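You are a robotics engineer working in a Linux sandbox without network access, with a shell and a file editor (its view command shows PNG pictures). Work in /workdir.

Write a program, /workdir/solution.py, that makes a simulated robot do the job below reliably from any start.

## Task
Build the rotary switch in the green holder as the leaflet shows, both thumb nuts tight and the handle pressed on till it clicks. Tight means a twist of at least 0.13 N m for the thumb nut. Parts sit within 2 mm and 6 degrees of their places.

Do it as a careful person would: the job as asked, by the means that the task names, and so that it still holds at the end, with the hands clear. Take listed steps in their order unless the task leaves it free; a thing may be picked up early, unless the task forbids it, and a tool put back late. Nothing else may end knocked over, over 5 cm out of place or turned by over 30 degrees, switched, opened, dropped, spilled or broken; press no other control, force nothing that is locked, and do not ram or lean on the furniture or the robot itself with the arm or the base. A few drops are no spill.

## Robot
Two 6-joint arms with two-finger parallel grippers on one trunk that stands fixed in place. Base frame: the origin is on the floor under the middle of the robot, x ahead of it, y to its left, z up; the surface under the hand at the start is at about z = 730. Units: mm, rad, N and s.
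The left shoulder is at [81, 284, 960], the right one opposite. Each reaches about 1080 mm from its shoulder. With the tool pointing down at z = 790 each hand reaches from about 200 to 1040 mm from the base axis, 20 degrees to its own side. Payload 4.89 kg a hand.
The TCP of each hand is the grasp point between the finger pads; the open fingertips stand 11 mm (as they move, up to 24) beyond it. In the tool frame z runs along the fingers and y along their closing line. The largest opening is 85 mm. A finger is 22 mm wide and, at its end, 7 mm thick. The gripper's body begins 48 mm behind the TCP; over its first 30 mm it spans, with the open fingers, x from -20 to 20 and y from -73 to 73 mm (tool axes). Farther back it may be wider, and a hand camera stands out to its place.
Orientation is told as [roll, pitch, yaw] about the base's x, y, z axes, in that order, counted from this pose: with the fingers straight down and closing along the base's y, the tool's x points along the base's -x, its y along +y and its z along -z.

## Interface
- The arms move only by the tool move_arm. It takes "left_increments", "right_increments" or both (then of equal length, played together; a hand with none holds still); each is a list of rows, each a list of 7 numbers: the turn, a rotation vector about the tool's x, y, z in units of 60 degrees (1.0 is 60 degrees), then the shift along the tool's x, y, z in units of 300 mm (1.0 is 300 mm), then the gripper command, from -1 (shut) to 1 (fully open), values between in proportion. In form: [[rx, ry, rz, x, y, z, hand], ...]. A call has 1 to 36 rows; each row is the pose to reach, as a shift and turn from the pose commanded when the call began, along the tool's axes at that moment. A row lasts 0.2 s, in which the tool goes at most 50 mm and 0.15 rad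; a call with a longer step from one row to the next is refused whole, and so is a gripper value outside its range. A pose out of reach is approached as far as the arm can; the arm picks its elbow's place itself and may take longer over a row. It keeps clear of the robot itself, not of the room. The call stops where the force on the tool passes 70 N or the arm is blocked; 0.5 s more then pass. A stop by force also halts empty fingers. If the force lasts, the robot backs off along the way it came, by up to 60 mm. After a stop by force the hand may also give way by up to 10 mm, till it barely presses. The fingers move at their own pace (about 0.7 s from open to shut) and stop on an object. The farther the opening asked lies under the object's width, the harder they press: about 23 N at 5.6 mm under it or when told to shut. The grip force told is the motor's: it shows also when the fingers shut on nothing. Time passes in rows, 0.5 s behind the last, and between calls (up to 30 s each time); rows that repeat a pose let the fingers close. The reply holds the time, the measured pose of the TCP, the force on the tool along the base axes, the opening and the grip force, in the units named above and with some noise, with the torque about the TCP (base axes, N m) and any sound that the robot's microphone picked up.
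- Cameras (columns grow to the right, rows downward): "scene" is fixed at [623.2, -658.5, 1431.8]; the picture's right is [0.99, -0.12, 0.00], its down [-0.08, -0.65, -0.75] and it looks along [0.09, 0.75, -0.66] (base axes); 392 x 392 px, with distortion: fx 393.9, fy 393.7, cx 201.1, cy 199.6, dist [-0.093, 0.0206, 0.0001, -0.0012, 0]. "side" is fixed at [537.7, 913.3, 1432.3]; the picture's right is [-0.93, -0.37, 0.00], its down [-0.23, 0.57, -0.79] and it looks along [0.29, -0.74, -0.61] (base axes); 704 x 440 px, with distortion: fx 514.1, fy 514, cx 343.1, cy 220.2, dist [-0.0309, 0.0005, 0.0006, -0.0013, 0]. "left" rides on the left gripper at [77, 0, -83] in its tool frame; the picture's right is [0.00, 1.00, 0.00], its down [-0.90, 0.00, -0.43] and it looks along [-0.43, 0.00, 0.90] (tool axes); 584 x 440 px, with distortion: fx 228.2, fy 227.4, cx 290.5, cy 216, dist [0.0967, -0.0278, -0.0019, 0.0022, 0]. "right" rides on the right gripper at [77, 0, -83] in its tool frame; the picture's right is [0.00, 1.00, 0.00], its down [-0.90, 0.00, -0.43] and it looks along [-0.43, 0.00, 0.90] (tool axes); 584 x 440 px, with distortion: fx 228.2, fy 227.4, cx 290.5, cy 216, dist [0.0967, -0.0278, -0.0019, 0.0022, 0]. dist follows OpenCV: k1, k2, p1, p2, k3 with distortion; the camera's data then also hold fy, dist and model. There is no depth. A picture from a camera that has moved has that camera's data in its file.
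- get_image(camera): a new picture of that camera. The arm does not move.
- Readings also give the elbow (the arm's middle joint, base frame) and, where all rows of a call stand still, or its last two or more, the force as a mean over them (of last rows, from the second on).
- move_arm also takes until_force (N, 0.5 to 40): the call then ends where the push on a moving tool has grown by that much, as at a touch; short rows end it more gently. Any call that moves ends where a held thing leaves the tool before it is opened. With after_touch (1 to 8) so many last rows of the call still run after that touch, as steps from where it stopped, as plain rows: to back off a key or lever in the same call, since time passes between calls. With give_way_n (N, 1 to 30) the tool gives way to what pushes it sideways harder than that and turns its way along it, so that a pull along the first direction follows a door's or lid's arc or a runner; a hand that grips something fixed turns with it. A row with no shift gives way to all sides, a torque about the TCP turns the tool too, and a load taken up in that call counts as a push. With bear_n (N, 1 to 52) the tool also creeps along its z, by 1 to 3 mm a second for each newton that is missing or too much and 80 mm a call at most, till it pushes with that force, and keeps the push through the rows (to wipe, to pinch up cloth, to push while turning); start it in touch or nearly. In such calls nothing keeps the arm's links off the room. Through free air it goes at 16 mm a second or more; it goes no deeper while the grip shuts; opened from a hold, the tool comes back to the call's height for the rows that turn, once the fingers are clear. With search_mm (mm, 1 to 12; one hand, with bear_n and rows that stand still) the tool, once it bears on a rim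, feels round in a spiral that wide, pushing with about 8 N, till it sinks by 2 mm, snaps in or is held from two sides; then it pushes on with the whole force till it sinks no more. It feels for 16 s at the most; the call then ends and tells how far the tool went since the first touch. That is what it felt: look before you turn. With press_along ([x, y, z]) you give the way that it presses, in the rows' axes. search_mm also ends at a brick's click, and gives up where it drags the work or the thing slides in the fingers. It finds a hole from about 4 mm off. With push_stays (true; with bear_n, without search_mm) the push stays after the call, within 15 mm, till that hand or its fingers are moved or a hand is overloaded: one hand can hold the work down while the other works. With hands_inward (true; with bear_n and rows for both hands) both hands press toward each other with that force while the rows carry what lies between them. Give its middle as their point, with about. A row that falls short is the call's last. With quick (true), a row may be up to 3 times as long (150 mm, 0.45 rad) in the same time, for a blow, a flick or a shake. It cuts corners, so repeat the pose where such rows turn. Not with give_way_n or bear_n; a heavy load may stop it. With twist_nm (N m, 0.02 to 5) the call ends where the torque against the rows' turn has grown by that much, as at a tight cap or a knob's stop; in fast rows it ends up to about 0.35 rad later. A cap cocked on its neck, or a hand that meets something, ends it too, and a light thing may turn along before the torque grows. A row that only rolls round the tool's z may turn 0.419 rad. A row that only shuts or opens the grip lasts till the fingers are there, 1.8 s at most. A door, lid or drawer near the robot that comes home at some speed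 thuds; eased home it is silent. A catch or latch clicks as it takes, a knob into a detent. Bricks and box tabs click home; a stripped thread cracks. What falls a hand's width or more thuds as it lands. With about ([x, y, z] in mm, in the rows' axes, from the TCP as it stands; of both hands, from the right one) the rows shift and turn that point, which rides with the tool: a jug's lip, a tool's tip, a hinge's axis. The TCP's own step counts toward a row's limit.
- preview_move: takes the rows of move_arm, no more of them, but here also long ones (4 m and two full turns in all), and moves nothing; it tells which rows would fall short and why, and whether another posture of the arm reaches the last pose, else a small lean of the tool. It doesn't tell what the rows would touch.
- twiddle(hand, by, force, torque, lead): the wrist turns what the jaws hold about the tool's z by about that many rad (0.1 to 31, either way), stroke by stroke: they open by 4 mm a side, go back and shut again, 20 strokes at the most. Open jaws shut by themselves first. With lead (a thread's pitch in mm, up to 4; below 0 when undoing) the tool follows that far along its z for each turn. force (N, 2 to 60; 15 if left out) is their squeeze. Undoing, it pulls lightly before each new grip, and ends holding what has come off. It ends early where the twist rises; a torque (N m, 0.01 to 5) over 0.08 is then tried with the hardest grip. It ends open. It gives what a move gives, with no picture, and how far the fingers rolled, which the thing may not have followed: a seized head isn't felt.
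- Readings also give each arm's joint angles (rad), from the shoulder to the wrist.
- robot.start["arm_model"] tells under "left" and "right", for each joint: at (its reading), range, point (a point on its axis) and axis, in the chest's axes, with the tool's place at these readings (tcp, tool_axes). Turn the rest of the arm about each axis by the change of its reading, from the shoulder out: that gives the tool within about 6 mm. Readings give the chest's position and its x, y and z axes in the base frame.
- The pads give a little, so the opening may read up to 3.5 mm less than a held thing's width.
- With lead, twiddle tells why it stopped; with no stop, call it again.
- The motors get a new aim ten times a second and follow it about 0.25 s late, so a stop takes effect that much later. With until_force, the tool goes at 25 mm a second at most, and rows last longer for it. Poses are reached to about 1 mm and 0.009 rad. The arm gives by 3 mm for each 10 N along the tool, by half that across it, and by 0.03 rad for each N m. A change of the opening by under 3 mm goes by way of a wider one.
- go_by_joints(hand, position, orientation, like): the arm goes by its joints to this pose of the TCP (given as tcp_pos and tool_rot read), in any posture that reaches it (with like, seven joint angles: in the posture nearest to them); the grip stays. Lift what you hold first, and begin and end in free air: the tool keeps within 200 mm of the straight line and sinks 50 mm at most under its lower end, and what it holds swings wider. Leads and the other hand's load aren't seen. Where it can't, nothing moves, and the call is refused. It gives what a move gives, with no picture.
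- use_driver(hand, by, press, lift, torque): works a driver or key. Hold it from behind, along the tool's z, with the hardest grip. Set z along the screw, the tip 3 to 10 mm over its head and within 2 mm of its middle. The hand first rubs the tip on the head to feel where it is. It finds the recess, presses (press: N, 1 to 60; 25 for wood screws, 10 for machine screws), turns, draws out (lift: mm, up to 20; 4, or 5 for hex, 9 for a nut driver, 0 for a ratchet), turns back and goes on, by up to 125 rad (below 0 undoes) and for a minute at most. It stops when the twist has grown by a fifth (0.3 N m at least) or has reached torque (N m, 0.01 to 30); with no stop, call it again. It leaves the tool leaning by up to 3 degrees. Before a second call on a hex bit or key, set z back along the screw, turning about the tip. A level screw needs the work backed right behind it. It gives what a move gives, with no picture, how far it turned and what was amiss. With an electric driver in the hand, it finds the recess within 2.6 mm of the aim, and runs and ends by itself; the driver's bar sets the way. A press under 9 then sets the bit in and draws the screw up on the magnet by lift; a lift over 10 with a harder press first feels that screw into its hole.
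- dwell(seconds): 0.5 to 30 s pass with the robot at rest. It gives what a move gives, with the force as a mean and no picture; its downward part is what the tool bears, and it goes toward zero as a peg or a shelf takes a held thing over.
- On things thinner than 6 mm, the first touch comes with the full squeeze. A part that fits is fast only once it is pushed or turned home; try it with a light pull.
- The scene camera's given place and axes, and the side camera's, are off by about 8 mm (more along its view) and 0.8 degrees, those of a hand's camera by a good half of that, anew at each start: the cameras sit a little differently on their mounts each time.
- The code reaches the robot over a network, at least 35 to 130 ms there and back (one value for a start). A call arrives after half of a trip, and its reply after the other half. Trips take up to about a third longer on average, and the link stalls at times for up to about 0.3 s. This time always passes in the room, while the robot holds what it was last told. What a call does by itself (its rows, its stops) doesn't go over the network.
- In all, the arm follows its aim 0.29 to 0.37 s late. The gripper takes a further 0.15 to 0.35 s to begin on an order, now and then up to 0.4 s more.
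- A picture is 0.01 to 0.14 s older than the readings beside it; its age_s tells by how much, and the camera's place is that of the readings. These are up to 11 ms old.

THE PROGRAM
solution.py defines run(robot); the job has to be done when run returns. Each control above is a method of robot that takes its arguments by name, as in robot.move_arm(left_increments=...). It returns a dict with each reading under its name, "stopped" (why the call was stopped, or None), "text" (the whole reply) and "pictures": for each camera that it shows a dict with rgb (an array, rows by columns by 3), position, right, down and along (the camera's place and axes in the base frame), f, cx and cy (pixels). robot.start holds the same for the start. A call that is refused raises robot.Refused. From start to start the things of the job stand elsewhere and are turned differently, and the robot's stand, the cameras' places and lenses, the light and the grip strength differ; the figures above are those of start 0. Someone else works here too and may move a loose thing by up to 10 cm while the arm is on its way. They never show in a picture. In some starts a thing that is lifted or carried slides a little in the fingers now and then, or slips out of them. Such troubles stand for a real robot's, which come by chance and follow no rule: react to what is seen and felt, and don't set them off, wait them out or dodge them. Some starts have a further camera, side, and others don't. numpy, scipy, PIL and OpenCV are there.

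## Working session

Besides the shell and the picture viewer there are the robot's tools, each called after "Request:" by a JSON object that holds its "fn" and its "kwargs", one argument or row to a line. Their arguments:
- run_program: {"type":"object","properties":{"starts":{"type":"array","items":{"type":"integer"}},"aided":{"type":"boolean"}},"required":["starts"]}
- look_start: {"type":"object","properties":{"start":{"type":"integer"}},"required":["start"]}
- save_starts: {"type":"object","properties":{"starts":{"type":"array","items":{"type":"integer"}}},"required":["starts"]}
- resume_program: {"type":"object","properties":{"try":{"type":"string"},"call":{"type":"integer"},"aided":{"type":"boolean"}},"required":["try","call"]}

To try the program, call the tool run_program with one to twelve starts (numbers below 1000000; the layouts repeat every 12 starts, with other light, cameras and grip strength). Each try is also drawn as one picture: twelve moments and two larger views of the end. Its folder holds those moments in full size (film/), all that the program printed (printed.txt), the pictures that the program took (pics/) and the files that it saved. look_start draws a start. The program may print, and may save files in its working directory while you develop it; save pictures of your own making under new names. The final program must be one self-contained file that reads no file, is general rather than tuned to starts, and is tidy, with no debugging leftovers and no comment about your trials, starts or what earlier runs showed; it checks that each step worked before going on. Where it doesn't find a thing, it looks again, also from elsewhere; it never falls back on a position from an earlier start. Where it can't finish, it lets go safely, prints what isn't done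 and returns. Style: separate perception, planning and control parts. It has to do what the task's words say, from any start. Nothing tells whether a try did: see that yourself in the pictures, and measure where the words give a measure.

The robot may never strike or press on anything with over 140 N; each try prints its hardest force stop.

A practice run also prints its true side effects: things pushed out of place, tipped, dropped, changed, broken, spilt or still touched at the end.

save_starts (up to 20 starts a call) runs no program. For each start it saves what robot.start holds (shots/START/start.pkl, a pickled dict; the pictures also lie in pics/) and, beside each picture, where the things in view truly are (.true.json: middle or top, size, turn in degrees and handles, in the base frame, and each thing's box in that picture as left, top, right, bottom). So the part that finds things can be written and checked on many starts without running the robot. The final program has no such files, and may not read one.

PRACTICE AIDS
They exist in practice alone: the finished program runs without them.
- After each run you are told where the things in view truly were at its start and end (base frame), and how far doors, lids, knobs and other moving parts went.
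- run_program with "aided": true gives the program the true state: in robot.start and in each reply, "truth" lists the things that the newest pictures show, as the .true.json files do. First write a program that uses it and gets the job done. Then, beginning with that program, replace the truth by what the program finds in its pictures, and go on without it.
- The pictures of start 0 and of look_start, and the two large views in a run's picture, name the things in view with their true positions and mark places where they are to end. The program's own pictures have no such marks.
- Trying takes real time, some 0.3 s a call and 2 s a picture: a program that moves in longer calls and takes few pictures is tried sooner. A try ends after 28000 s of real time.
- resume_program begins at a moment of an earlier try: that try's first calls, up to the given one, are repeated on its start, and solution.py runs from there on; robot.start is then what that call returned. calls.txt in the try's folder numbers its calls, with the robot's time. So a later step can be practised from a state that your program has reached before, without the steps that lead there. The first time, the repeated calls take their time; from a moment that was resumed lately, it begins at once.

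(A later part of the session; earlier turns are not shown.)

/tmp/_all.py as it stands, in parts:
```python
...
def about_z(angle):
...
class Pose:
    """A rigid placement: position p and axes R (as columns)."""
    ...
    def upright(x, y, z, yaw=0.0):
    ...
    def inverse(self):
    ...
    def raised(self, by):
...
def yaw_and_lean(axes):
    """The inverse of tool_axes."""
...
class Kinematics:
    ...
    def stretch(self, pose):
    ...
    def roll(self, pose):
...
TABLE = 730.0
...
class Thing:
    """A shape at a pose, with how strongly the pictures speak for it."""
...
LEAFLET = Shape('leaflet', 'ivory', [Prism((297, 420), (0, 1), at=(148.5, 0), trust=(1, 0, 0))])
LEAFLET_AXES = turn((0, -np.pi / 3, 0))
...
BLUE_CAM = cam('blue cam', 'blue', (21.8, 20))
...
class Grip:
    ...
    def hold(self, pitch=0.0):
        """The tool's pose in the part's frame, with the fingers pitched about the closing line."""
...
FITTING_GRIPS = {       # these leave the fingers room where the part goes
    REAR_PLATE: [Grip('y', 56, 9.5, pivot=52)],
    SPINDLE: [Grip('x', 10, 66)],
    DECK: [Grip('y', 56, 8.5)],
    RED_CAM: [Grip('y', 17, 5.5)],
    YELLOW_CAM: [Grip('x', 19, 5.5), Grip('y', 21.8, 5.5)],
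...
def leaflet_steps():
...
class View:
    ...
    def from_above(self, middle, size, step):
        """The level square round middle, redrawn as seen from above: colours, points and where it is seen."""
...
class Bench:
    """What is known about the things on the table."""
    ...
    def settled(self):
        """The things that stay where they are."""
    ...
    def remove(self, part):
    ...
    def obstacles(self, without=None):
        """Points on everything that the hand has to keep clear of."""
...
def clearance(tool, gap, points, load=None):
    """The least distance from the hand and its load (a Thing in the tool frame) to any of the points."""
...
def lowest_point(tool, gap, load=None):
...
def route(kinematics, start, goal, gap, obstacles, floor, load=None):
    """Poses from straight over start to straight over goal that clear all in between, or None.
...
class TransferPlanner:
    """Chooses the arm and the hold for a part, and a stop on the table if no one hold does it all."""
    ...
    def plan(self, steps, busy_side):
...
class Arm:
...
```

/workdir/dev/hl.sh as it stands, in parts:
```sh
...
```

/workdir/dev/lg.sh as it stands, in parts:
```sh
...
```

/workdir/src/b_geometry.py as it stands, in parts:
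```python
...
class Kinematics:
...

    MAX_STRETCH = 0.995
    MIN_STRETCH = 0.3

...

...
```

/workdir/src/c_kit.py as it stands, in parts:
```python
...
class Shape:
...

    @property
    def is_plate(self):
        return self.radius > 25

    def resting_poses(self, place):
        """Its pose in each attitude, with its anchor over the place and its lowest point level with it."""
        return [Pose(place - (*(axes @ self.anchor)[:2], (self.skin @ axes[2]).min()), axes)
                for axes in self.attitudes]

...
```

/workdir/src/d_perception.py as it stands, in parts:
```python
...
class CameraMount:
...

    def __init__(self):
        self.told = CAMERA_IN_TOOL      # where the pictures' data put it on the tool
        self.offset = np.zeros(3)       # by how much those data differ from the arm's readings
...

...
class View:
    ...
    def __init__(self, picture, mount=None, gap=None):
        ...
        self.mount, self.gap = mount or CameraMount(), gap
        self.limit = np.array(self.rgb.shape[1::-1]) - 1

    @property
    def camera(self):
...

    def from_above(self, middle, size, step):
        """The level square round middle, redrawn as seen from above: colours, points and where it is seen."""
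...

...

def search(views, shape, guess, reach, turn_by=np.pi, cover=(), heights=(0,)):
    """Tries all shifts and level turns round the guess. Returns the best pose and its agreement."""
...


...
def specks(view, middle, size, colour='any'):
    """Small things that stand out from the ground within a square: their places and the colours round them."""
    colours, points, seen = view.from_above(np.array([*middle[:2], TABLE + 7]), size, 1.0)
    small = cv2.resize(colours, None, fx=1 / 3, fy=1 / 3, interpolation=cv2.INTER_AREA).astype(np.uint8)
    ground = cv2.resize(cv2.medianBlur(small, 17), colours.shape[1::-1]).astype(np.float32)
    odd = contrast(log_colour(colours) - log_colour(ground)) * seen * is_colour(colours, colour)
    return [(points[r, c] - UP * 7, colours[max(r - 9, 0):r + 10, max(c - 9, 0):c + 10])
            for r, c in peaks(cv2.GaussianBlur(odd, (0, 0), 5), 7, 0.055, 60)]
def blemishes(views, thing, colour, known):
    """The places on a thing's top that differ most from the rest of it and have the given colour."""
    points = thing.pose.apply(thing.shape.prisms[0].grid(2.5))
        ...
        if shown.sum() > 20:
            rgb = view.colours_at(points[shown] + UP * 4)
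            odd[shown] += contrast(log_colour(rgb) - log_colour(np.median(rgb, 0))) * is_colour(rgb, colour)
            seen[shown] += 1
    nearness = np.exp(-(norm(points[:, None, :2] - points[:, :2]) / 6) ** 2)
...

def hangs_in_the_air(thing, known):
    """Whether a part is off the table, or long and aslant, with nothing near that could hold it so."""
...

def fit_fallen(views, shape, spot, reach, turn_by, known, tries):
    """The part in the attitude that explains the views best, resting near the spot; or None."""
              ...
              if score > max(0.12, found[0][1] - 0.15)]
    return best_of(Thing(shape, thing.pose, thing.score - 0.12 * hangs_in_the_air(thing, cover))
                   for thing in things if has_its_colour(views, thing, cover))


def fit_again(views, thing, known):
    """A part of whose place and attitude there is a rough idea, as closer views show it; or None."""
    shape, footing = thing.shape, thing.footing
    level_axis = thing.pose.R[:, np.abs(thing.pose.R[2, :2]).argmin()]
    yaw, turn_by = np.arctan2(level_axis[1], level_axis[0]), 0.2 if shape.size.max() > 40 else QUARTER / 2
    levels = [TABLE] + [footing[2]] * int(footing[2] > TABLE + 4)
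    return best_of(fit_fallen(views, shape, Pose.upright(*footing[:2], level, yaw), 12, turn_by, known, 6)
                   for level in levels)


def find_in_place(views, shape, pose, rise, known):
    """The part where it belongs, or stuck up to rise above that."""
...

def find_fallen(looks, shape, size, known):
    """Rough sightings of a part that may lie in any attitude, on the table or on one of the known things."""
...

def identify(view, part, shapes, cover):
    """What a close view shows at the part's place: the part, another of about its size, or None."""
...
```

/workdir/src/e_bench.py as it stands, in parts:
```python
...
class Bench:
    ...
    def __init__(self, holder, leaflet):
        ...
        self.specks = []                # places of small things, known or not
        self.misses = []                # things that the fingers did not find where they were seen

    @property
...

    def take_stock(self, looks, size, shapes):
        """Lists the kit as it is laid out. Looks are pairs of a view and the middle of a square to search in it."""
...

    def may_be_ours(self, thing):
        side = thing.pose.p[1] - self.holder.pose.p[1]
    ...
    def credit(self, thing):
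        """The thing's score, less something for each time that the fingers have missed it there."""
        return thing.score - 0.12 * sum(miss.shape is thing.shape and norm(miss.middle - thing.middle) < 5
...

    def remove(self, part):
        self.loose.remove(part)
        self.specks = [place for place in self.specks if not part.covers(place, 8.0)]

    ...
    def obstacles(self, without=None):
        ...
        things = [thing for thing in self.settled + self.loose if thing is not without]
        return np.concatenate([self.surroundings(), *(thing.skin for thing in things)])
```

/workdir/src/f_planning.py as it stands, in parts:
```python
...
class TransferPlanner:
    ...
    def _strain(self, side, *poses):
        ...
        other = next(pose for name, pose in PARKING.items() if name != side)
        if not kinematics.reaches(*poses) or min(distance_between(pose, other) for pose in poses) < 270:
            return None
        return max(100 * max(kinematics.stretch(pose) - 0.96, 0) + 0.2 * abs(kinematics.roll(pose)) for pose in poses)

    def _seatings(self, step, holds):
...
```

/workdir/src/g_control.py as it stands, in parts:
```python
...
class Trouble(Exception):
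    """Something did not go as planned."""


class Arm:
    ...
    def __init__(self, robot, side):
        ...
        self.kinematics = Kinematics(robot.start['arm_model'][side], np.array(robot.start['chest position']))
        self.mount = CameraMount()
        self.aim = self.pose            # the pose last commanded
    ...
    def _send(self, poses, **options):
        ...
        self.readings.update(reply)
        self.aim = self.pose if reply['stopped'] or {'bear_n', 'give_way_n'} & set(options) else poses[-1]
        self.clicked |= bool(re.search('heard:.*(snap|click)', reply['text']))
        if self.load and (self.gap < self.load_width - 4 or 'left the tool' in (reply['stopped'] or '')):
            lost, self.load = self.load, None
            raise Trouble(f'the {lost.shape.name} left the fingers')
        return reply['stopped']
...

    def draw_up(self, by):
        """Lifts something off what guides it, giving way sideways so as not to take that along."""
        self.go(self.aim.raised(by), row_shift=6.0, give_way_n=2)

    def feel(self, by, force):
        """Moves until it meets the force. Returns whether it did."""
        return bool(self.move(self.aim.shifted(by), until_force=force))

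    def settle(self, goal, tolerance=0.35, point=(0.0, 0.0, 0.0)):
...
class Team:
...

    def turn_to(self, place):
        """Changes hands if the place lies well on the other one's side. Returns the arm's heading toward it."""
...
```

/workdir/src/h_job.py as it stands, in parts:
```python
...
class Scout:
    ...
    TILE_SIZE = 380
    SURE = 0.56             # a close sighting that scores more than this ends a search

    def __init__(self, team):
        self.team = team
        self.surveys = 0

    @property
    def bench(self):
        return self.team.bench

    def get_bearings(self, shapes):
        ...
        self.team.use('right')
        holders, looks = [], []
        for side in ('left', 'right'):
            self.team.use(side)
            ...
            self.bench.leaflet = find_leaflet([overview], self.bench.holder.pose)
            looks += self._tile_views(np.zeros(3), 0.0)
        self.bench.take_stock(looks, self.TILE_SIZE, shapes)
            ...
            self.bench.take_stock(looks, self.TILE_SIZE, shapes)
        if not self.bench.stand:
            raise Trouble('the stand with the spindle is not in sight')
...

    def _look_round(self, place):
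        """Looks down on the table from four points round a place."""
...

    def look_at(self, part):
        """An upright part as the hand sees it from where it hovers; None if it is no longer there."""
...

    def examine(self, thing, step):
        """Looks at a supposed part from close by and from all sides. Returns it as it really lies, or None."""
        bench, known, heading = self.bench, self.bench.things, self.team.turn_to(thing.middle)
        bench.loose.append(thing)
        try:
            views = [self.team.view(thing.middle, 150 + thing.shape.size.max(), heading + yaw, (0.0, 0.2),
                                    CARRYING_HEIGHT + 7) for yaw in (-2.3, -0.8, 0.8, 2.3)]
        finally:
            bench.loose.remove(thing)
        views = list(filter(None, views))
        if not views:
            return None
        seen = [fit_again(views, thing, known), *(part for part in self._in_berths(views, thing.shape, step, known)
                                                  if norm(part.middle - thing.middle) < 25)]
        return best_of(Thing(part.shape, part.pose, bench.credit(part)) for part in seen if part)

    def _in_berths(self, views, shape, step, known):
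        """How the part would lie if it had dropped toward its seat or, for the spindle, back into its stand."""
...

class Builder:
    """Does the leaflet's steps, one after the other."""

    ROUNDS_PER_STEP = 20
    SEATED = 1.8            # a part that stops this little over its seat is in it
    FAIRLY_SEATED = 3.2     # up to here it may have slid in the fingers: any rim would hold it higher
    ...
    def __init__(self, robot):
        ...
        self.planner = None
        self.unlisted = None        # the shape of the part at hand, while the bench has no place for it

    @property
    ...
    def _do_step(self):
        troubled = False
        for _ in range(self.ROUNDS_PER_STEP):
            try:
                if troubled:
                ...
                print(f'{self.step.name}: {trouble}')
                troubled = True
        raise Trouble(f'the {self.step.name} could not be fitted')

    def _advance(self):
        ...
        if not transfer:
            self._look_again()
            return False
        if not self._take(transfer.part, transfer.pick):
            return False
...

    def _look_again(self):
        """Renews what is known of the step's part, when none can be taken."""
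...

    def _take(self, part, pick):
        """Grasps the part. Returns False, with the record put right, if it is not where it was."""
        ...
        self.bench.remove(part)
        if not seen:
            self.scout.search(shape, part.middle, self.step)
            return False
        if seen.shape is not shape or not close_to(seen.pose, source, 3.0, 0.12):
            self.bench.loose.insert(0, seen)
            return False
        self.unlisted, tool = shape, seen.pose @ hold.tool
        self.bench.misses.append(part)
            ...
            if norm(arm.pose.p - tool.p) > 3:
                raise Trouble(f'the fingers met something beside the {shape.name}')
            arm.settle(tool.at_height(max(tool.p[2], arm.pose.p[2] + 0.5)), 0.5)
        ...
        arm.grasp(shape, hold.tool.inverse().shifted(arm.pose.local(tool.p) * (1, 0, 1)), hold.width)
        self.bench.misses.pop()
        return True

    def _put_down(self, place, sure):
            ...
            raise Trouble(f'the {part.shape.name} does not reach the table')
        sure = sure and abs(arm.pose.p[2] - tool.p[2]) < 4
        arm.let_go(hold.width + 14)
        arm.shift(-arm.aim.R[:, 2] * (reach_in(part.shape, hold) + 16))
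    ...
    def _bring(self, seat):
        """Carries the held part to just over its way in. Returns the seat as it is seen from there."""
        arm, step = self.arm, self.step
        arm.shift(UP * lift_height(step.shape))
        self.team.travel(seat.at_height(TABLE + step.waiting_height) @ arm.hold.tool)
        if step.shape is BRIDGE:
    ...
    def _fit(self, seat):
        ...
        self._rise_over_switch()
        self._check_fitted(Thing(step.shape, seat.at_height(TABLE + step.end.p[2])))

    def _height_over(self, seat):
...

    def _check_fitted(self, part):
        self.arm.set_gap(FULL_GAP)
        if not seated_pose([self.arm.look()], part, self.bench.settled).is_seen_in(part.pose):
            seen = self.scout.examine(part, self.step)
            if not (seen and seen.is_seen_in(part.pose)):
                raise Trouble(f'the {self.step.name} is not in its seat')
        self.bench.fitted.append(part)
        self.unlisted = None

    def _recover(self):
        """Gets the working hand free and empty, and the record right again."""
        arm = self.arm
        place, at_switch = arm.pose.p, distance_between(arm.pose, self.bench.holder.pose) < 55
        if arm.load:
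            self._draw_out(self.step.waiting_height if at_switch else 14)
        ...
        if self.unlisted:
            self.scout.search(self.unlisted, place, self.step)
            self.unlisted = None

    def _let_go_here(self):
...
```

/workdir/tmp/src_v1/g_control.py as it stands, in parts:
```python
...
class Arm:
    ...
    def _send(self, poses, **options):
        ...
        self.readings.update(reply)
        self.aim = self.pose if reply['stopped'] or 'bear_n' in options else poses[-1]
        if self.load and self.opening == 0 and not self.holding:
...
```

View /workdir/tmp/a.png

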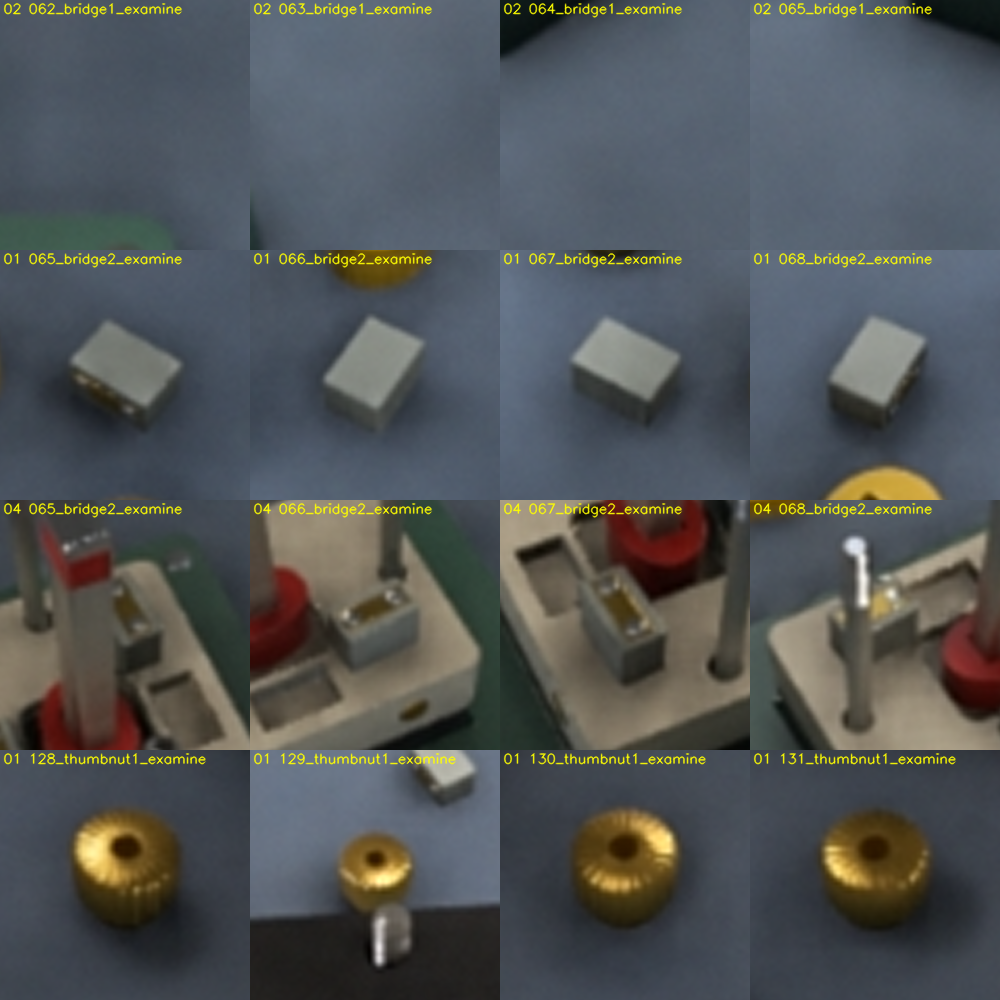

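```bash
cd /workdir/dev; cat > t_tmp.py <<'E'
from show import *
ims=[]
V=[v for v in pvs('020_start2002','0[5-7]*bridge1') if 57<=int(v.name[:3])<=77]
for v in V[1:11]:
    c,p,s=v.from_above(np.array([950,-180,735.]),240,.8); im=np.ascontiguousarray((np.clip(c*1.3,0,255)[:,:,::-1]).astype(np.uint8).transpose(1,0,2)[::-1,::-1])
    ims.append(label(im,v.name))
save(ims,5)
E
python t_tmp.py; W=170 ./lg.sh 020_start2002 "SEARCH bridge .*943" 24 | grep -v LOOK
```

```text
[245 662] SEARCH bridge [943.1 -240.4 801.4]
[246 668] r view/travel 24 p [917.8 -268.5 881.7] F [0. 0.1 -0.2] gap 84.9 0.1 
[247 671] r view/travel 13 p [910.6 -278.9 895.5] F [0.7 0.3 0.3] gap 84.9 0.1 
[249 675] r view/travel 14 p [967.2 -346.4 898.4] F [0.1 -0.2 0. ] gap 84.9 0.0 
[251 679] r view/travel 17 p [993. -231.8 902.7] F [-0.7 -0.4 -0.2] gap 84.9 0.1 
[253 684] r view/travel 20 p [923.5 -120.6 895.3] F [0.6 0.9 0.8] gap 84.9 0.1 
[254 684] FALLEN 20 ['bridge [940.1 -235.7 735.3] yaw 57 tilt 0 sc 0.72', 'bridge [862.4 -52. 776. ] yaw 90 tilt 180 sc 0.47', 'bridge [712.1 -18.9 743.1] yaw 84 tilt 180
[255 720] r view/travel 24 p [936.3 -195.5 856.7] F [0.6 0.4 -0.2] gap 84.9 0.0 
[256 723] r view/travel 12 p [938.4 -214.9 786. ] F [0.3 -0.6 -0.2] gap 84.9 0.2 
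[258 728] r view/travel 18 p [923.1 -222.9 786.7] F [-0.2 0.1 -0.2] gap 84.9 0.0 
[260 734] r view/travel 24 p [925.7 -255.1 786.1] F [-0.5 0.2 0.3] gap 84.9 0.1 
[262 739] r view/travel 21 p [948.5 -254.5 783.6] F [-0.6 -0.7 0.2] gap 84.9 0.0 
[263 739] EXAMINE bridge [940.1 -235.7 735.3] yaw 57 tilt 0 sc 0.72 -> None cpu 203
[264 747] r view/travel 25 p [930.7 -191.8 855.4] F [0. -0.6 -0.2] gap 84.9 0.2 
[265 751] r view/travel 15 p [924.3 -166.4 802.7] F [-0.3 -0.9 1.1] gap 84.9 0.0 
```

View /workdir/tmp/a.png

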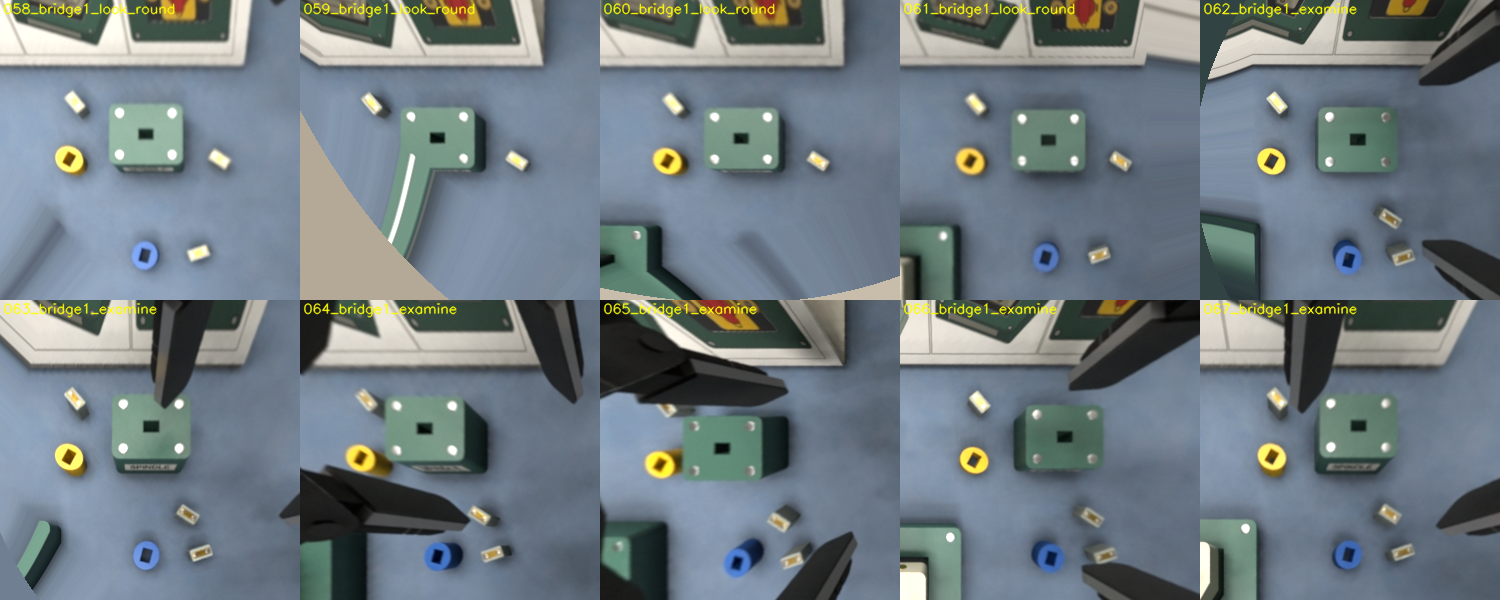

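```bash
cd /workdir/runs; grep -A20 STOCK 020_start2002/log.txt | grep -E "STOCK|bridge" | cut -c1-130; for s in 1001 1004 2005 3003 3006; do grep -c STOCK 020_start$s/log.txt; done; cd ../dev; ./hl.sh 020_start2002 "TAKE red" 12 | cut -c1-200; cat t_fall.py; cat t_plan.py
```

```text
[60 176]  STOCK leaflet [174.   -1.5   4.5] 0.71 stand [ 954.8 -180.3  730. ] yaw 90 tilt 0 19
[60 176]        bridge [ 984.5 -122.7  735.3] yaw 40 tilt 0 sc 0.71
[60 176]        bridge [ 865.9 -277.9  735.3] yaw 62 tilt 0 sc 0.67
[60 176]        bridge [ 954.7 -273.4  735.3] yaw 54 tilt 0 sc 0.66
[60 176]        bridge [ 599.7 -147.9  735.3] yaw 4 tilt 0 sc 0.63
[60 176]        bridge [ 698.8 -306.8  735.3] yaw 60 tilt 0 sc 0.63
[60 176]        bridge [ 842.8 -430.8  735.3] yaw -1 tilt 0 sc 0.33
1
1
1
1
1
[490] TAKE red cam [670 -120 735] yaw 68 tilt 0 sc 0.69 right w 17 open 39 lean [-0 -0] cost 0.9
[508] SEEN (red cam, [0.53 0.02 0 ] [0 0 -1.92], 0.7)
[539] PLACED red cam [-0.54 0.41 -0.38] [0.15 0.16 1.03] 0.52
[539] TAKE bridge [865 -277 735] yaw 62 tilt 0 sc 0.67 right w 16 open 38 lean [-0 -0] cost 0.1
[547] SEEN (bridge, [-0.44 0.71 0 ] [0 -0 0], 0.74)
[556] TROUBLE the bridge left the fingers
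[559] RECOVER
[563] SEARCH bridge [863 -189 789]
[580] FALLEN 21 [bridge [866 -219 735] yaw 109 tilt 0 sc 0.72, bridge [858 -46 770] yaw -90 tilt 90 sc 0.61, bridge [858 -46 770] yaw 90 tilt 90 sc 0.61]
[637] EXAMINE bridge [866 -219 735] yaw 109 tilt 0 sc 0.72 -> bridge [866 -219 735] yaw 108 tilt 0 sc 0.66
[637] TAKE bridge [954 -273 735] yaw 54 tilt 0 sc 0.66 right w 16 open 38 lean [0.08 -0.06] cost 2.2
[643] SEEN (bridge, [-0.22 0.32 0 ] [0 0 -0.18], 0.76)
from drops import *
import time
ims=[]; only=sys.argv[1].split(',')
for run,n,name,t,near,far in drops():
    if not any(o in name for o in only): continue
    shape=SHAPES[name]; c=np.array(t['centre']); known=[k for k in far[0].settled+far[0].loose]
    t0=time.time(); mid=np.array([*c[:2],TABLE])+(20,-15,0)
    F=find_fallen([(v,mid) for v in far],shape,260,known); t1=time.time()
    mine=[f for f in F if norm(f.middle-c)<10]
    r=near and fit_again(near,(mine or [Thing(shape,Pose((*c[:2],TABLE)))])[0],known); t2=time.time()
    print(run[-2:],n,name,'tilt',t['tilt'],'h',t['foot_top_z'],'| n',len(F),'rank',mine and (F.index(mine[0]),round(mine[0].score,2),round(np.degrees(mine[0].pose.tilt))),'others',[round(f.score,2) for f in F if f not in mine][:3],'| near',r and (round(np.degrees(r.pose.tilt)),round(r.score,2),(r.middle-c).round(1).tolist()),f'{t1-t0:.0f}+{t2-t1:.0f}s',flush=True)
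    if r: ims.append(label(overlay(near[0],[(shape,r.pose)],170,1.0),f'{run[-2:]} {n}'))
save(ims,8)
from off import *
def pitch(R): return round(float(norm(yaw_and_lean(R)[1])),1)
def play(B,K,P,steps,at,side,rounds=6):
    st=steps[0]; txt=''
    for _ in range(rounds):
        t=P.plan(steps,side)
        if t is None:
            txt+='NONE!!'; B.remove([p for p in B.loose if p.shape is st.shape][0]); break
        part=t.part; k=t.pick; txt+='' if part.shape is st.shape else '['+part.shape.name+']'
        if k.side!=side:
            if route(K[side],at[side],PARKING[side],85,B.obstacles(),TABLE+37) is None: txt+='noPARK!!'
            at[side]=PARKING[side]
        side=k.side; tool=k.source@k.hold.tool
        txt+=side[0].upper()+(f'p{pitch(tool.R)}' if pitch(tool.R) else '')+('' if k.opening-k.hold.width>20 else f'o{k.opening-k.hold.width:.0f}')+('' if t.final else '>')
        hv=hover_pose(part.shape,k.source,k.hold)
        if route(K[side],at[side],hv,k.opening,B.obstacles(),TABLE+37) is None: txt+='noROUTE1!!'
        B.remove(part); load_=Thing(part.shape,k.hold.tool.inverse())
        goal=(t.target.at_height(TABLE+st.waiting_height) if t.final else t.target.raised(16))@k.hold.tool
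        if route(K[side],tool.raised(lift_height(part.shape)),goal,k.hold.width,B.obstacles(),TABLE+30,load_) is None: txt+='noROUTE2!!'
        at[side]=goal
        if t.final: break
        th=Thing(part.shape,t.target)
        if not th.is_upright:
            txt+=f'(t{np.degrees(th.pose.tilt):.0f} d{th.footing[2]-TABLE:.0f})'
            opts=[a for a in part.shape.attitudes if abs(a[2]).max()>.999 or part.shape is HANDLE]
            a=max(opts,key=lambda a:abs(a[2])@abs(th.pose.R[2])+(a[2,2]*th.pose.R[2,2]))
            p=part.shape.resting_poses(np.array([*th.footing[:2],TABLE]))[[id(x) for x in part.shape.attitudes].index(id(a))]
            th=Thing(part.shape,p.spun(yaw_and_lean(goal.R)[0]+.4,th.footing))
        B.loose.insert(0,th)
    else: txt+='LOOP!!'
    B.fitted.append(Thing(st.shape,B.holder.pose@st.end))
    return txt,side
if __name__=='__main__':
  fall=sys.argv[1]=='fall'
  for i in map(int,sys.argv[2:]):
    B=bench(i); K=kins(i); P=TransferPlanner(K,B); side='left'; out=[]; t0=time.time(); at=dict(PARKING); rng=np.random.default_rng(i)
    steps=leaflet_steps()
    for n,st in enumerate(steps):
        tag=''
        if fall:
            part=[p for p in B.loose if p.shape is st.shape][0]; B.remove(part); A=st.shape.attitudes
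            for _ in range(999):
                j=rng.integers(len(A)); place=B.holder.pose.p+(rng.uniform(-130,100),rng.uniform(-130,130),0)
                if abs(A[j][2]).max()<.999 and st.shape is not HANDLE or st.shape is SPINDLE and j==0: continue
                th=Thing(st.shape,st.shape.resting_poses(place)[j].spun(rng.uniform(0,6.3),place))
                if not any(o.covers(th.skin*(1,1,0)+(0,0,TABLE),.5).any() or th.covers(o.skin,.5).any() for o in B.settled+B.loose): break
            B.loose.insert(0,th); tag=f'<{np.degrees(th.pose.tilt):.0f}>'
        t1=time.time(); txt,side=play(B,K,P,steps[n:],at,side)
        out.append(st.name.split()[0][:4]+tag+':'+txt+(f'~{time.time()-t1:.0f}s' if time.time()-t1>8 else ''))
    print(i,'%.0fs'%(time.time()-t0),' '.join(out),flush=True)
```

```bash
cd /workdir/dev; cat > t_tmp.py <<'E'
from show import *
v=pv('020_start3003','139'); K=kins(3)['right']; R=v.raw['R']
B=Bench(v.settled[0],Thing(LEAFLET,Pose(v.raw['leaflet'],LEAFLET_AXES))); B.stand=v.settled[1]; B.fitted=v.settled[2:]; B.loose=[t for t in v.loose if t.shape is not BLUE_CAM]
for z in (760,775,790,820,850): p=Pose((973.6,-168.3,z),R); print(z,K.stretch(p),K.roll(p),K.roll_limit,clearance(p,20,B.obstacles()),lowest_point(p,20))
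print(yaw_and_lean(R),B.leaflet.pose.p)
for i in range(12):
    B=bench(i); K=kins(i); P=TransferPlanner(K,B); out=[]
    for st in leaflet_steps():
        t=P.plan([st],'left')
        if not t: out.append('none'); continue
        tool=t.pick.source@t.pick.hold.tool; s=K[t.pick.side].stretch(tool); B.remove(t.part)
        g=K[t.pick.side].stretch((t.target@t.pick.hold.tool).raised(80)); 
        if max(s,g)>.96: out.append(f'{st.name}:{s:.3f}/{g:.3f}{"" if t.final else ">"}')
    print(i,out)
E
python t_tmp.py
```

```text
760 0.9910005992520733 -0.7872319386900661 2.95433 40.0 733.9002961772513
775 0.9916922603311342 -0.7872319386900661 2.95433 40.0 748.9002961772513
790 0.992723146605022 -0.7872319386900661 2.95433 40.0 763.9002961772513
820 0.9957980339309618 -0.7872319386900661 2.95433 40.0 793.9002961772513
850 1.0002127890824761 -0.7872319386900661 2.95433 40.0 823.9002961772513
(np.float64(-0.63460068081746), array([ 0.16, -0.11])) [976.04 169.72 734.5 ]
0 ['rear plate:0.986/0.889', 'spindle:0.960/0.941', 'red cam:0.971/0.892', 'bridge 3:0.906/0.998', 'bridge 6:0.973/0.951>', 'front plate:0.960/0.649>', 'thumb nut 1:0.976/0.944', 'handle:0.741/0.997']
1 ['bridge 3:0.826/0.968', 'blue cam:0.982/0.793>', 'marking plate:0.886/0.962', 'handle:0.900/0.969']
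2 []
3 ['spindle:0.961/0.787', 'yellow cam:0.894/0.975', 'blue cam:0.992/0.990', 'thumb nut 2:0.968/0.844>']
4 ['red cam:0.961/0.876', 'yellow cam:0.961/0.684>', 'blue cam:0.966/0.936']
5 ['yellow cam:0.960/0.866']
6 []
7 ['deck 3:0.985/0.763>', 'bridge 5:0.964/0.966']
8 ['spindle:0.965/0.925', 'red cam:0.906/0.967', 'deck 2:0.557/0.967', 'yellow cam:0.732/0.976', 'deck 3:0.771/0.971', 'blue cam:0.741/0.981', 'thumb nut 1:0.872/0.968', 'thumb nut 2:0.887/1.004', 'marking plate:0.825/0.977', 'handle:0.795/0.990']
9 ['bridge 5:0.970/0.883', 'bridge 6:0.934/0.968', 'thumb nut 1:0.852/0.977']
10 ['deck 1:0.785/0.962', 'deck 2:0.898/0.965', 'bridge 3:0.971/0.963', 'bridge 5:0.821/0.967', 'bridge 6:0.968/0.768>', 'front plate:0.978/0.927>', 'thumb nut 2:0.978/0.975']
11 ['deck 3:0.992/0.919', 'thumb nut 1:0.961/0.946']
```

```bash
cd /workdir/dev; cat > t_tmp.py <<'E'
from show import *
v=pv('020_start3003','139'); K=kins(3)['right']; R=about_z(np.radians(-2.5))@v.raw['R']
B=Bench(v.settled[0],Thing(LEAFLET,Pose(v.raw['leaflet'],LEAFLET_AXES))); B.stand=v.settled[1]; B.fitted=v.settled[2:]; B.loose=[t for t in v.loose if t.shape is not BLUE_CAM]
start=Pose((973.6,-168.3,774.8),R); load=Thing(BLUE_CAM,FITTING_GRIPS[BLUE_CAM][0].hold(.2).inverse()); print((start@load.pose).p,(start@load.pose).tilt)
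goal=Pose.upright(720,-5,756,np.pi/2)@load.pose.inverse()
r0=K.reaches
def r(*P):
    print([(round(p.p[0]),round(p.p[2]),round(K.stretch(p),3),round(K.roll(p),1)) for p in P[:9]]); return r0(*P)
K.reaches=r
print(route(K,start,goal,20,B.obstacles(),TABLE+30,load) is None)
E
python t_tmp.py
```

```text
[ 975.87 -169.97  743.26] 0.004046183061995306
[(974, 792, np.float64(0.995), np.float64(-0.8)), (974, 792, np.float64(0.995), np.float64(-0.8)), (960, 792, np.float64(0.983), np.float64(-0.7)), (947, 792, np.float64(0.972), np.float64(-0.6)), (934, 793, np.float64(0.96), np.float64(-0.5)), (920, 793, np.float64(0.949), np.float64(-0.4)), (907, 793, np.float64(0.938), np.float64(-0.3)), (894, 793, np.float64(0.926), np.float64(-0.2)), (880, 793, np.float64(0.915), np.float64(-0.1))]
False
```

```bash
cd /workdir/dev; cp -r ../src ../tmp/src_020; python - <<'E'
from ed import *
# ---- geometry / planning
sub('b_geometry.py','MAX_STRETCH = 0.995','MAX_STRETCH = 0.998')
sub('f_planning.py','''        if not kinematics.reaches(*poses) or min(distance_between(pose, other) for pose in poses) < 270:
            return None
        return max(100 * max(kinematics.stretch(pose) - 0.96, 0) + 0.2 * abs(kinematics.roll(pose)) for pose in poses)
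''','''        stretch = max(map(kinematics.stretch, poses))
        if stretch > 0.988 or not kinematics.reaches(*poses) or min(distance_between(p, other) for p in poses) < 270:
            return None
        return 100 * max(stretch - 0.96, 0) + 0.2 * max(abs(kinematics.roll(pose)) for pose in poses)
''')
# ---- perception
P='d_perception.py'
sub(P,'''    def __init__(self):
        self.told = CAMERA_IN_TOOL ''','''    def __init__(self, side=None):
        self.side = side
        self.told = CAMERA_IN_TOOL ''')
sub(P,'''        self.limit = np.array(self.rgb.shape[1::-1]) - 1
''','''        self.limit = np.array(self.rgb.shape[1::-1]) - 1
        self.earlier = None             # a view that was taken from the same place before
''')
sub(P,'''    def from_above(self, middle, size, step):''','''    def change_at(self, points):
        """How much the colours at a grid of points stand out from those in the earlier view."""
        if not self.earlier:
            return np.ones(points.shape[:-1])
        now, then = (log_colour(view.sample(view.project(points))) for view in (self, self.earlier))
        return contrast(now - then - np.median(log_colour(self.rgb) - log_colour(self.earlier.rgb), (0, 1)))

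    def from_above(self, middle, size, step):''')
sub(P,'''    """Small things that stand out from the ground within a square: their places and the colours round them."""''',
'''    """Small things that stand out from the ground within a square: their places and the colours round them.

    What an earlier view showed just so is left out.
    """''')
sub(P,'''    odd = contrast(log_colour(colours) - log_colour(ground)) * seen * is_colour(colours, colour)
''','''    odd = np.minimum(contrast(log_colour(colours) - log_colour(ground)), view.change_at(points))
    odd *= seen & is_colour(colours, colour)
''')
sub(P,'''    """The places on a thing's top that differ most from the rest of it and have the given colour."""''',
'''    """The places on a thing's top that differ most from the rest of it and from before, and have the colour."""''')
sub(P,'''            rgb = view.colours_at(points[shown] + UP * 4)
            odd[shown] += contrast(log_colour(rgb) - log_colour(np.median(rgb, 0))) * is_colour(rgb, colour)
''','''            above = points[shown] + UP * 4
            rgb = view.colours_at(above)
            odd[shown] += is_colour(rgb, colour) * np.minimum(
                contrast(log_colour(rgb) - log_colour(np.median(rgb, 0))), view.change_at(above[None])[0])
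''')
between(P,'def find_fallen(','def identify(','''def landing_spot(lost, known):
    """Where a part would rest that had gone straight down from its last pose."""
    tops = [thing.pose.p[2] + thing.shape.prisms[0].span[1] for thing in known
            if thing.shape.is_plate and thing.pose.tilt < 0.1 and thing.covers(lost.middle)]
    return Pose.upright(*lost.footing[:2], max([TABLE, *tops]), lost.heading)


def find_fallen(looks, lost, size, known):
    """Rough sightings of a part that may lie in any attitude, on the table or on one of the known things."""
    views, shape, spots, found = [view for view, _ in looks], lost.shape, [], []
    for view, middle in looks:
        if shape.is_plate:
            seen = outline_spots(view, shape, middle, size, 4)
        else:
            seen = [Pose(place) for place, _ in specks(view, middle, size, shape.colour)]
        spots += [spot for spot in seen if in_the_open(view, spot.p, known, -10 if shape.is_plate else 1)]
    for thing in known:
        if thing.shape.is_plate and thing.shape is not LEAFLET and not shape.is_plate:
            spots += blemishes(nearest_views(views, thing.middle, (), 4), thing, shape.colour,
                               things_near(known, thing.pose.p, 60))
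    for spot in [landing_spot(lost, known), *spread_out(spots, 9)]:
        near = nearest_views(views, spot.p + UP * 10, things_near(known, spot.p, 60), 3)
        if near:
            found.append(fit_fallen(near, shape, spot, 11, 0.12 if shape.is_plate else QUARTER / 2, known, 3))
    return without_repeats(filter(None, found))


def lies_inside(thing, others):
    """Whether a sighting takes up room that belongs to one of the others."""
    core = thing.middle + 0.6 * (thing.skin - thing.middle)
    return any(other.shape.solid(other.pose.local(core)).mean() > 0.25 for other in others)


def now_and_then(views, thing, cover):
    """How well the nearest views bear the thing out, and how well the earlier ones from the same places did."""
    views = nearest_views(views, thing.middle, (), 3)
    if not views:
        return 0.0, 0.0
    return tuple(max(score_in(group, thing.shape, thing.pose, cover), 0.0)
                 for group in (views, [view.earlier for view in views]))


''')
sub(P,'''    return best_of(Thing(shape, thing.pose, thing.score - 0.12 * hangs_in_the_air(thing, cover))
                   for thing in things if has_its_colour(views, thing, cover))
''','''    return best_of(weighed(thing, cover) for thing in things if has_its_colour(views, thing, cover))
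''')
between(P,'def hangs_in_the_air(','def fit_fallen(','''def weighed(thing, known):
    """A sighting with its score cut if it is overturned, and more if nothing near could hold it as it lies."""
    aslant = thing.shape.size.max() > 40 and np.abs(thing.pose.R[2]).max() < 0.995
    in_the_air = ((aslant or thing.footing[2] > TABLE + 1.5)
                  and all(norm(thing.skin[::3, None] - other.skin).min() > 7 for other in known))
    return Thing(thing.shape, thing.pose, thing.score - 0.12 * in_the_air - 0.02 * (thing.pose.tilt > 1))


''')
between(P,'def fit_again(','def find_in_place(','''def fit_again(views, thing, known):
    """The ways in which closer views may show a part of whose place and attitude there is a rough idea."""
    shape, footing, cover = thing.shape, thing.footing, things_near(known, thing.middle, 60)
    turn_by = 0.2 if shape.size.max() > 40 else QUARTER / 2
    found = [fit_fallen(views, shape, Pose.upright(*footing[:2], level, thing.heading), 12, turn_by, known, 6)
             for level in [TABLE] + [footing[2]] * int(footing[2] > TABLE + 4)]
    itself = weighed(settle_fit(views, shape, thing.pose, cover), cover)
    return [*filter(None, found), *[itself] * has_its_colour(views, itself, cover)]


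''')
sub('c_kit.py','''    @property
    def is_upright(self):''','''    @property
    def heading(self):
        """The direction of the more level of its x and y axes."""
        axis = self.pose.R[:, np.abs(self.pose.R[2, :2]).argmin()]
        return np.arctan2(axis[1], axis[0])

    @property
    def is_upright(self):''')
# ---- bench
B='e_bench.py'
sub(B,'''        self.misses = []                # things that the fingers did not find where they were seen
''','''        self.gone = []                  # parts as they lay when they were struck off the list
        self.misses = []                # things that the hand did not find where they were seen
        self.bumps = []                 # where the fingertips were when they met something unknown
''')
between(B,'    def take_stock(','    def may_be_ours(','''    def missing(self, shapes):
        """Those of the shapes of which fewer lie loose than are asked for."""
        return {shape for shape in shapes if sum(part.shape is shape for part in self.loose) < shapes.count(shape)}

    def take_stock(self, looks, size, shapes):
        """Lists the missing parts that stand as they were laid out.

        Looks are pairs of a view and the middle of a square to search in it.
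        """
        if not self.stand:
            self.stand = find_fixture(looks, STAND, size, self.things)
            self.loose += [Thing(SPINDLE, self.stand.pose @ SPINDLE_IN_STAND)] if self.stand else []
        views, known, sightings = [view for view, _ in looks], self.things, []
        for view, middle in looks:
            things, places = find_parts(view, self.missing(shapes) - {SPINDLE}, middle, size, known)
            sightings += filter(self.may_be_ours, things)
            self.specks += places
        checked = without_repeats(cross_check(views, thing, known) for thing in without_repeats(sightings))
        for thing in sorted(checked, key=self.credit, reverse=True):
            if (thing.shape in self.missing(shapes) and self.credit(thing) > 0.2
                    and not any(overlap(thing, other) for other in self.settled + self.loose)):
                self.loose.append(thing)

''')
sub(B,'''less something for each time that the fingers have missed it there."""''','''less something for each time that the hand has missed it there."""''')
sub(B,'''    def remove(self, part):
        self.loose.remove(part)
''','''    def novelty(self, thing, table_views, switch_views):
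        """By how much views that were taken again bear a sighting out better than they did at first.

        The table's first views are older than the switch, so that on it only the switch's own count.
        """
        if lies_inside(thing, self.things):
            return 0.0
        cover = things_near(self.things, thing.middle, 60)
        (table, table_before), (switch, switch_before) = (now_and_then(views, thing, cover)
                                                          for views in (table_views, switch_views))
        if any(part.covers(thing.middle, 2.0) for part in self.fitted):
            return switch - switch_before
        if any(part.shape is thing.shape and norm(part.middle - thing.middle) < 12 for part in self.gone):
            return table
        return min(table - table_before, switch - switch_before if switch > 0.35 else 1.0)

    def remove(self, part):
        self.loose.remove(part)
        self.gone.append(part)
''')
sub(B,'''        return np.concatenate([self.surroundings(), *(thing.skin for thing in things)])''',
'''        return np.concatenate([self.surroundings(), *self.bumps, *(thing.skin for thing in things)])''')
# ---- control
C='g_control.py'
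sub(C,'''    """Something did not go as planned."""
''','''    """Something did not go as planned. If a part was lost by it, dropped is that part where it was last held."""

    def __init__(self, message, dropped=None):
        super().__init__(message)
        self.dropped = dropped
''')
sub(C,'self.mount = CameraMount()','self.mount = CameraMount(side)')
sub(C,'''or {'bear_n', 'give_way_n'} & set(options) else''','''or 'bear_n' in options else''')
sub(C,'''            lost, self.load = self.load, None
            raise Trouble(f'the {lost.shape.name} left the fingers')''','''            lost, self.load = Thing(self.load.shape, self.pose @ self.load.pose), None
            raise Trouble(f'the {lost.shape.name} left the fingers', lost)''')
between(C,'    def draw_up(','    def feel(','''    def draw_up(self, by):
        """Lifts something off what guides it, first easing any sideways push so as not to take that along."""
        for _ in range(4):
            if norm(self.force[:2]) > 2:
                self._send([self.aim.shifted(self.force * (0.12, 0.12, 0))] * 2)
        self.go(self.aim.raised(by), row_shift=6.0)

''')
sub(C,'''    @property
    def span(self):''','''    @property
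    def fingertips(self):
        return self.pose.apply([(0, side * (self.gap / 2 + 5), fingertip(self.gap)) for side in SIDES])

    @property
    def span(self):''')
sub(C,'''    def turn_to(self, place):''','''    def view_again(self, earlier):
        """A new picture from where an earlier one was taken."""
        self.use(earlier.mount.side).opening = FULL_GAP
        self.travel(earlier.tool)
        view = self.arm.look()
        view.earlier = earlier
        return view

    def turn_to(self, place):''')
# ---- job
J='h_job.py'
sub(J,'''    SURE = 0.56             # a close sighting that scores more than this ends a search
''','''    SURE = 0.42             # a sighting of more merit than this ends a search
''')
sub(J,'''        self.surveys = 0

''','''        self.surveys = 0
        self.first_looks = []       # at the table: pairs of a view and the middle of its tile
        self.switch_view = None     # of the switch as far as it is built

''')
sub(J,'''        holders, looks = [], []
''','''        holders = []
''')
between(J,'''            looks += self._tile_views(np.zeros(3), 0.0)''','''        if not self.bench.stand:''','''            self.first_looks += self._tile_views(np.zeros(3), 0.0)
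        looks = self.first_looks
        self.bench.take_stock(looks, self.TILE_SIZE, shapes)
        while self.bench.missing(shapes) and self.surveys < 2:
            looks = looks + self._survey()
            self.bench.take_stock(looks, self.TILE_SIZE, shapes)
''')
between(J,'    def _look_round(','    def look_at(','''    def _look_again(self, looks):
        looks = sorted(looks, key=lambda look: look[0].mount.side != self.team.arm.side)
        return [(self.team.view_again(view), middle) for view, middle in looks]

''')
between(J,'    def examine(','    def _in_berths(','''    def examine(self, thing, step):
        """Looks at a supposed part from close by and from all sides. Returns the ways in which it may lie."""
        bench, known, heading = self.bench, self.bench.things, self.team.turn_to(thing.middle)
        bench.loose.append(thing)
        try:
            views = [self.team.view(thing.middle, 150 + thing.shape.size.max(), heading + yaw, (0.0, 0.2),
                                    CARRYING_HEIGHT + 7) for yaw in (-2.3, -0.8, 0.8, 2.3)]
        finally:
            bench.loose.remove(thing)
        views = list(filter(None, views))
        if not views:
            return [thing]
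        in_berths = self._in_berths(views, thing.shape, step, known)
        return fit_again(views, thing, known) + [part for part in in_berths if norm(part.middle - thing.middle) < 25]

''')
between(J,'    def search(','class Builder','''    def _find_newcomer(self, lost, step, tiles):
        """The best sighting of the lost part among what is new on the tiles and the switch, and its merit."""
        bench = self.bench
        on_switch = self._look_again([(self.switch_view, bench.holder.pose.p)] if self.switch_view else [])
        on_table = self._look_again(tiles)
        table_views, switch_views = ([view for view, _ in looks] for looks in (on_table, on_switch))

        def merit(thing):
            novelty = bench.novelty(thing, table_views, switch_views)
            return (bench.credit(thing) + novelty) / 2 if novelty > 0.12 and bench.may_be_ours(thing) else 0.0

        sightings = [*find_fallen(on_table + on_switch, lost, self.TILE_SIZE, bench.things),
                     *self._in_berths(table_views + switch_views, lost.shape, step, bench.things)]
        sightings = sorted((thing for thing in sightings if merit(thing) > 0.2),
                           key=lambda thing: min(norm(thing.middle - lost.middle), 200) / 2000 - merit(thing))
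        best = (None, 0.0)
        for thing in sightings[:3]:
            best = max([best, *((seen, merit(seen)) for seen in self.examine(thing, step) if seen.score > 0.3)],
                       key=lambda rated: rated[1])
            if best[1] > self.SURE:
                break
        return best

    def search(self, lost, step):
        """Looks for a part round where it was last, then everywhere. Lists it and returns True if it is found."""
        tiles = sorted(self.first_looks, key=lambda look: norm((look[1] - lost.middle)[:2]))
        for count, enough in ((4, 0.34), (len(tiles), 0.26)):
            part, merit = self._find_newcomer(lost, step, tiles[:count])
            if merit > enough:
                self.bench.loose.insert(0, part)
                return True
        wanted = [lost.shape] + [part.shape for part in self.bench.loose]
        self.bench.take_stock(self._survey(), self.TILE_SIZE, wanted)
        if self.bench.missing(wanted):
            print(f'No {lost.shape.name} in sight.')
        return not self.bench.missing(wanted)

    def follow(self, thing, step):
        """Finds out where and how a part has come to rest that was let go in this pose."""
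        known = self.bench.things
        seen = best_of(part for part in self.examine(Thing(thing.shape, thing.pose.raised(TABLE - thing.footing[2])),
                                                     step) if not lies_inside(part, known))
        if seen and seen.score > 0.42:
            self.bench.loose.insert(0, seen)
        else:
            self.search(thing, step)

    def confirm(self, part, step):
        """Whether a part is in its seat. The hand begins over the switch with its fingers open."""
        view = self.team.arm.look()
        if not seated_pose([view], part, self.bench.settled).is_seen_in(part.pose):
            seen = best_of(self.examine(part, step))
            if not (seen and seen.is_seen_in(part.pose)):
                return False
        self.switch_view = view
        return True


''')
sub(J,'''    ROUNDS_PER_STEP = 20
''','''    ROUNDS_PER_STEP = 20    # a search in vain counts for five
''')
sub(J,'''        self.unlisted = None        # the shape of the part at hand, while the bench has no place for it
''','''        self.unlisted = None        # the part at hand where it was last, while the bench has no place for it
        self.rounds_left = 0
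''')
sub(J,'''        troubled = False
        for _ in range(self.ROUNDS_PER_STEP):
            try:''','''        troubled, self.rounds_left = False, self.ROUNDS_PER_STEP
        while self.rounds_left > 0:
            self.rounds_left -= 1
            try:''')
sub(J,'''                troubled = True
''','''                troubled, self.unlisted = True, trouble.dropped or self.unlisted
''')
sub(J,'''            self._look_again()
            return False
        if not self._take''','''            self._renew_record()
            return False
        if not self._take''')
between(J,'    def _look_again(self):','    def _take(','''    def _renew_record(self):
        """Looks for the step's part anew, when none can be taken."""
        part = next((part for part in self.bench.loose if part.shape is self.step.shape), None)
        if part:
            self.bench.remove(part)
        self.bench.bumps.clear()
        self._search(part or Thing(self.step.shape, self.bench.seat(self.step)))

    def _search(self, part):
        self.unlisted = part
        if not self.scout.search(part, self.step):
            self.rounds_left -= 4
        self.unlisted = None

''')
sub(J,'''        if not seen:
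            self.scout.search(shape, part.middle, self.step)
            return False''','''        if not seen:
            self.bench.misses.append(part)
            self._search(part)
            return False''')
sub(J,'''        self.unlisted, tool = shape, seen.pose @ hold.tool''','''        self.unlisted, tool = seen, seen.pose @ hold.tool''')
sub(J,'''                raise Trouble(f'the fingers met something beside''','''                self.bench.bumps.append(arm.fingertips)
                raise Trouble(f'the fingers met something beside''')
sub(J,'''        self.bench.misses.pop()
''','''        self.bench.misses.pop()
        self.bench.bumps.clear()
''')
sub(J,'''        sure = sure and abs(arm.pose.p[2] - tool.p[2]) < 4
''','''        sure, self.unlisted = sure and abs(arm.pose.p[2] - tool.p[2]) < 4, part
''')
sub(J,'''        arm, step = self.arm, self.step
        if not self._sink(seat, 3):''','''        arm, step = self.arm, self.step
        part = self.unlisted = Thing(step.shape, seat.at_height(TABLE + step.end.p[2]))
        if not self._sink(seat, 3):''')
sub(J,'''        self._check_fitted(Thing(step.shape, seat.at_height(TABLE + step.end.p[2])))
''','''        arm.set_gap(FULL_GAP)
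        if not self.scout.confirm(part, step):
            raise Trouble(f'the {step.name} is not in its seat')
        self.bench.fitted.append(part)
        self.unlisted = None
''')
between(J,'    def _check_fitted(','    def _recover(','')
sub(J,'''        place, at_switch = arm.pose.p, distance_between(arm.pose, self.bench.holder.pose) < 55
''','''        at_switch = distance_between(arm.pose, self.bench.holder.pose) < 55
''')
sub(J,'''            self.scout.search(self.unlisted, place, self.step)
            self.unlisted = None
''','''            self._search(self.unlisted)
''')
E
python build.py; for i in 0 3 8 11; do python t_plan.py no $i & done; wait
```

```text
2261 lines
8 16s rear:[front plate]Rp0.5>R spin:Rp0.2 deck:Lp0.1 red:L brid:Rp0.1 brid:Rp0.2 deck:L yell:R brid:Lp0.1 brid:R deck:L blue:R brid:Lp0.1 brid:R fron:R thum:R thum:R>L mark:L hand:R
0 17s rear:Lp0.2o8 spin:Rp0.4 deck:L red:Lp0.2 brid:L brid:L deck:L yell:L brid:L brid:Rp0.2 deck:L blue:L brid:L brid:Rp0.3>L fron:Lp0.2o9>L thum:L thum:L mark:L hand:Rp0.2
11 17s rear:L spin:Rp0.1 deck:L red:R brid:R brid:Rp0.1 deck:R yell:R brid:R brid:R deck:Lp0.3o9>L blue:L brid:R brid:R fron:Lp0.1 thum:L thum:L mark:L hand:L
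3 22s rear:L spin:Lp0.2 deck:L red:L brid:Lo8 brid:L deck:L yell:Rp0.2 brid:L brid:Lo14 deck:L blue:Rp0.3>L brid:L brid:L fron:L thum:Lo14 thum:R>L mark:Lo8>L hand:L
```

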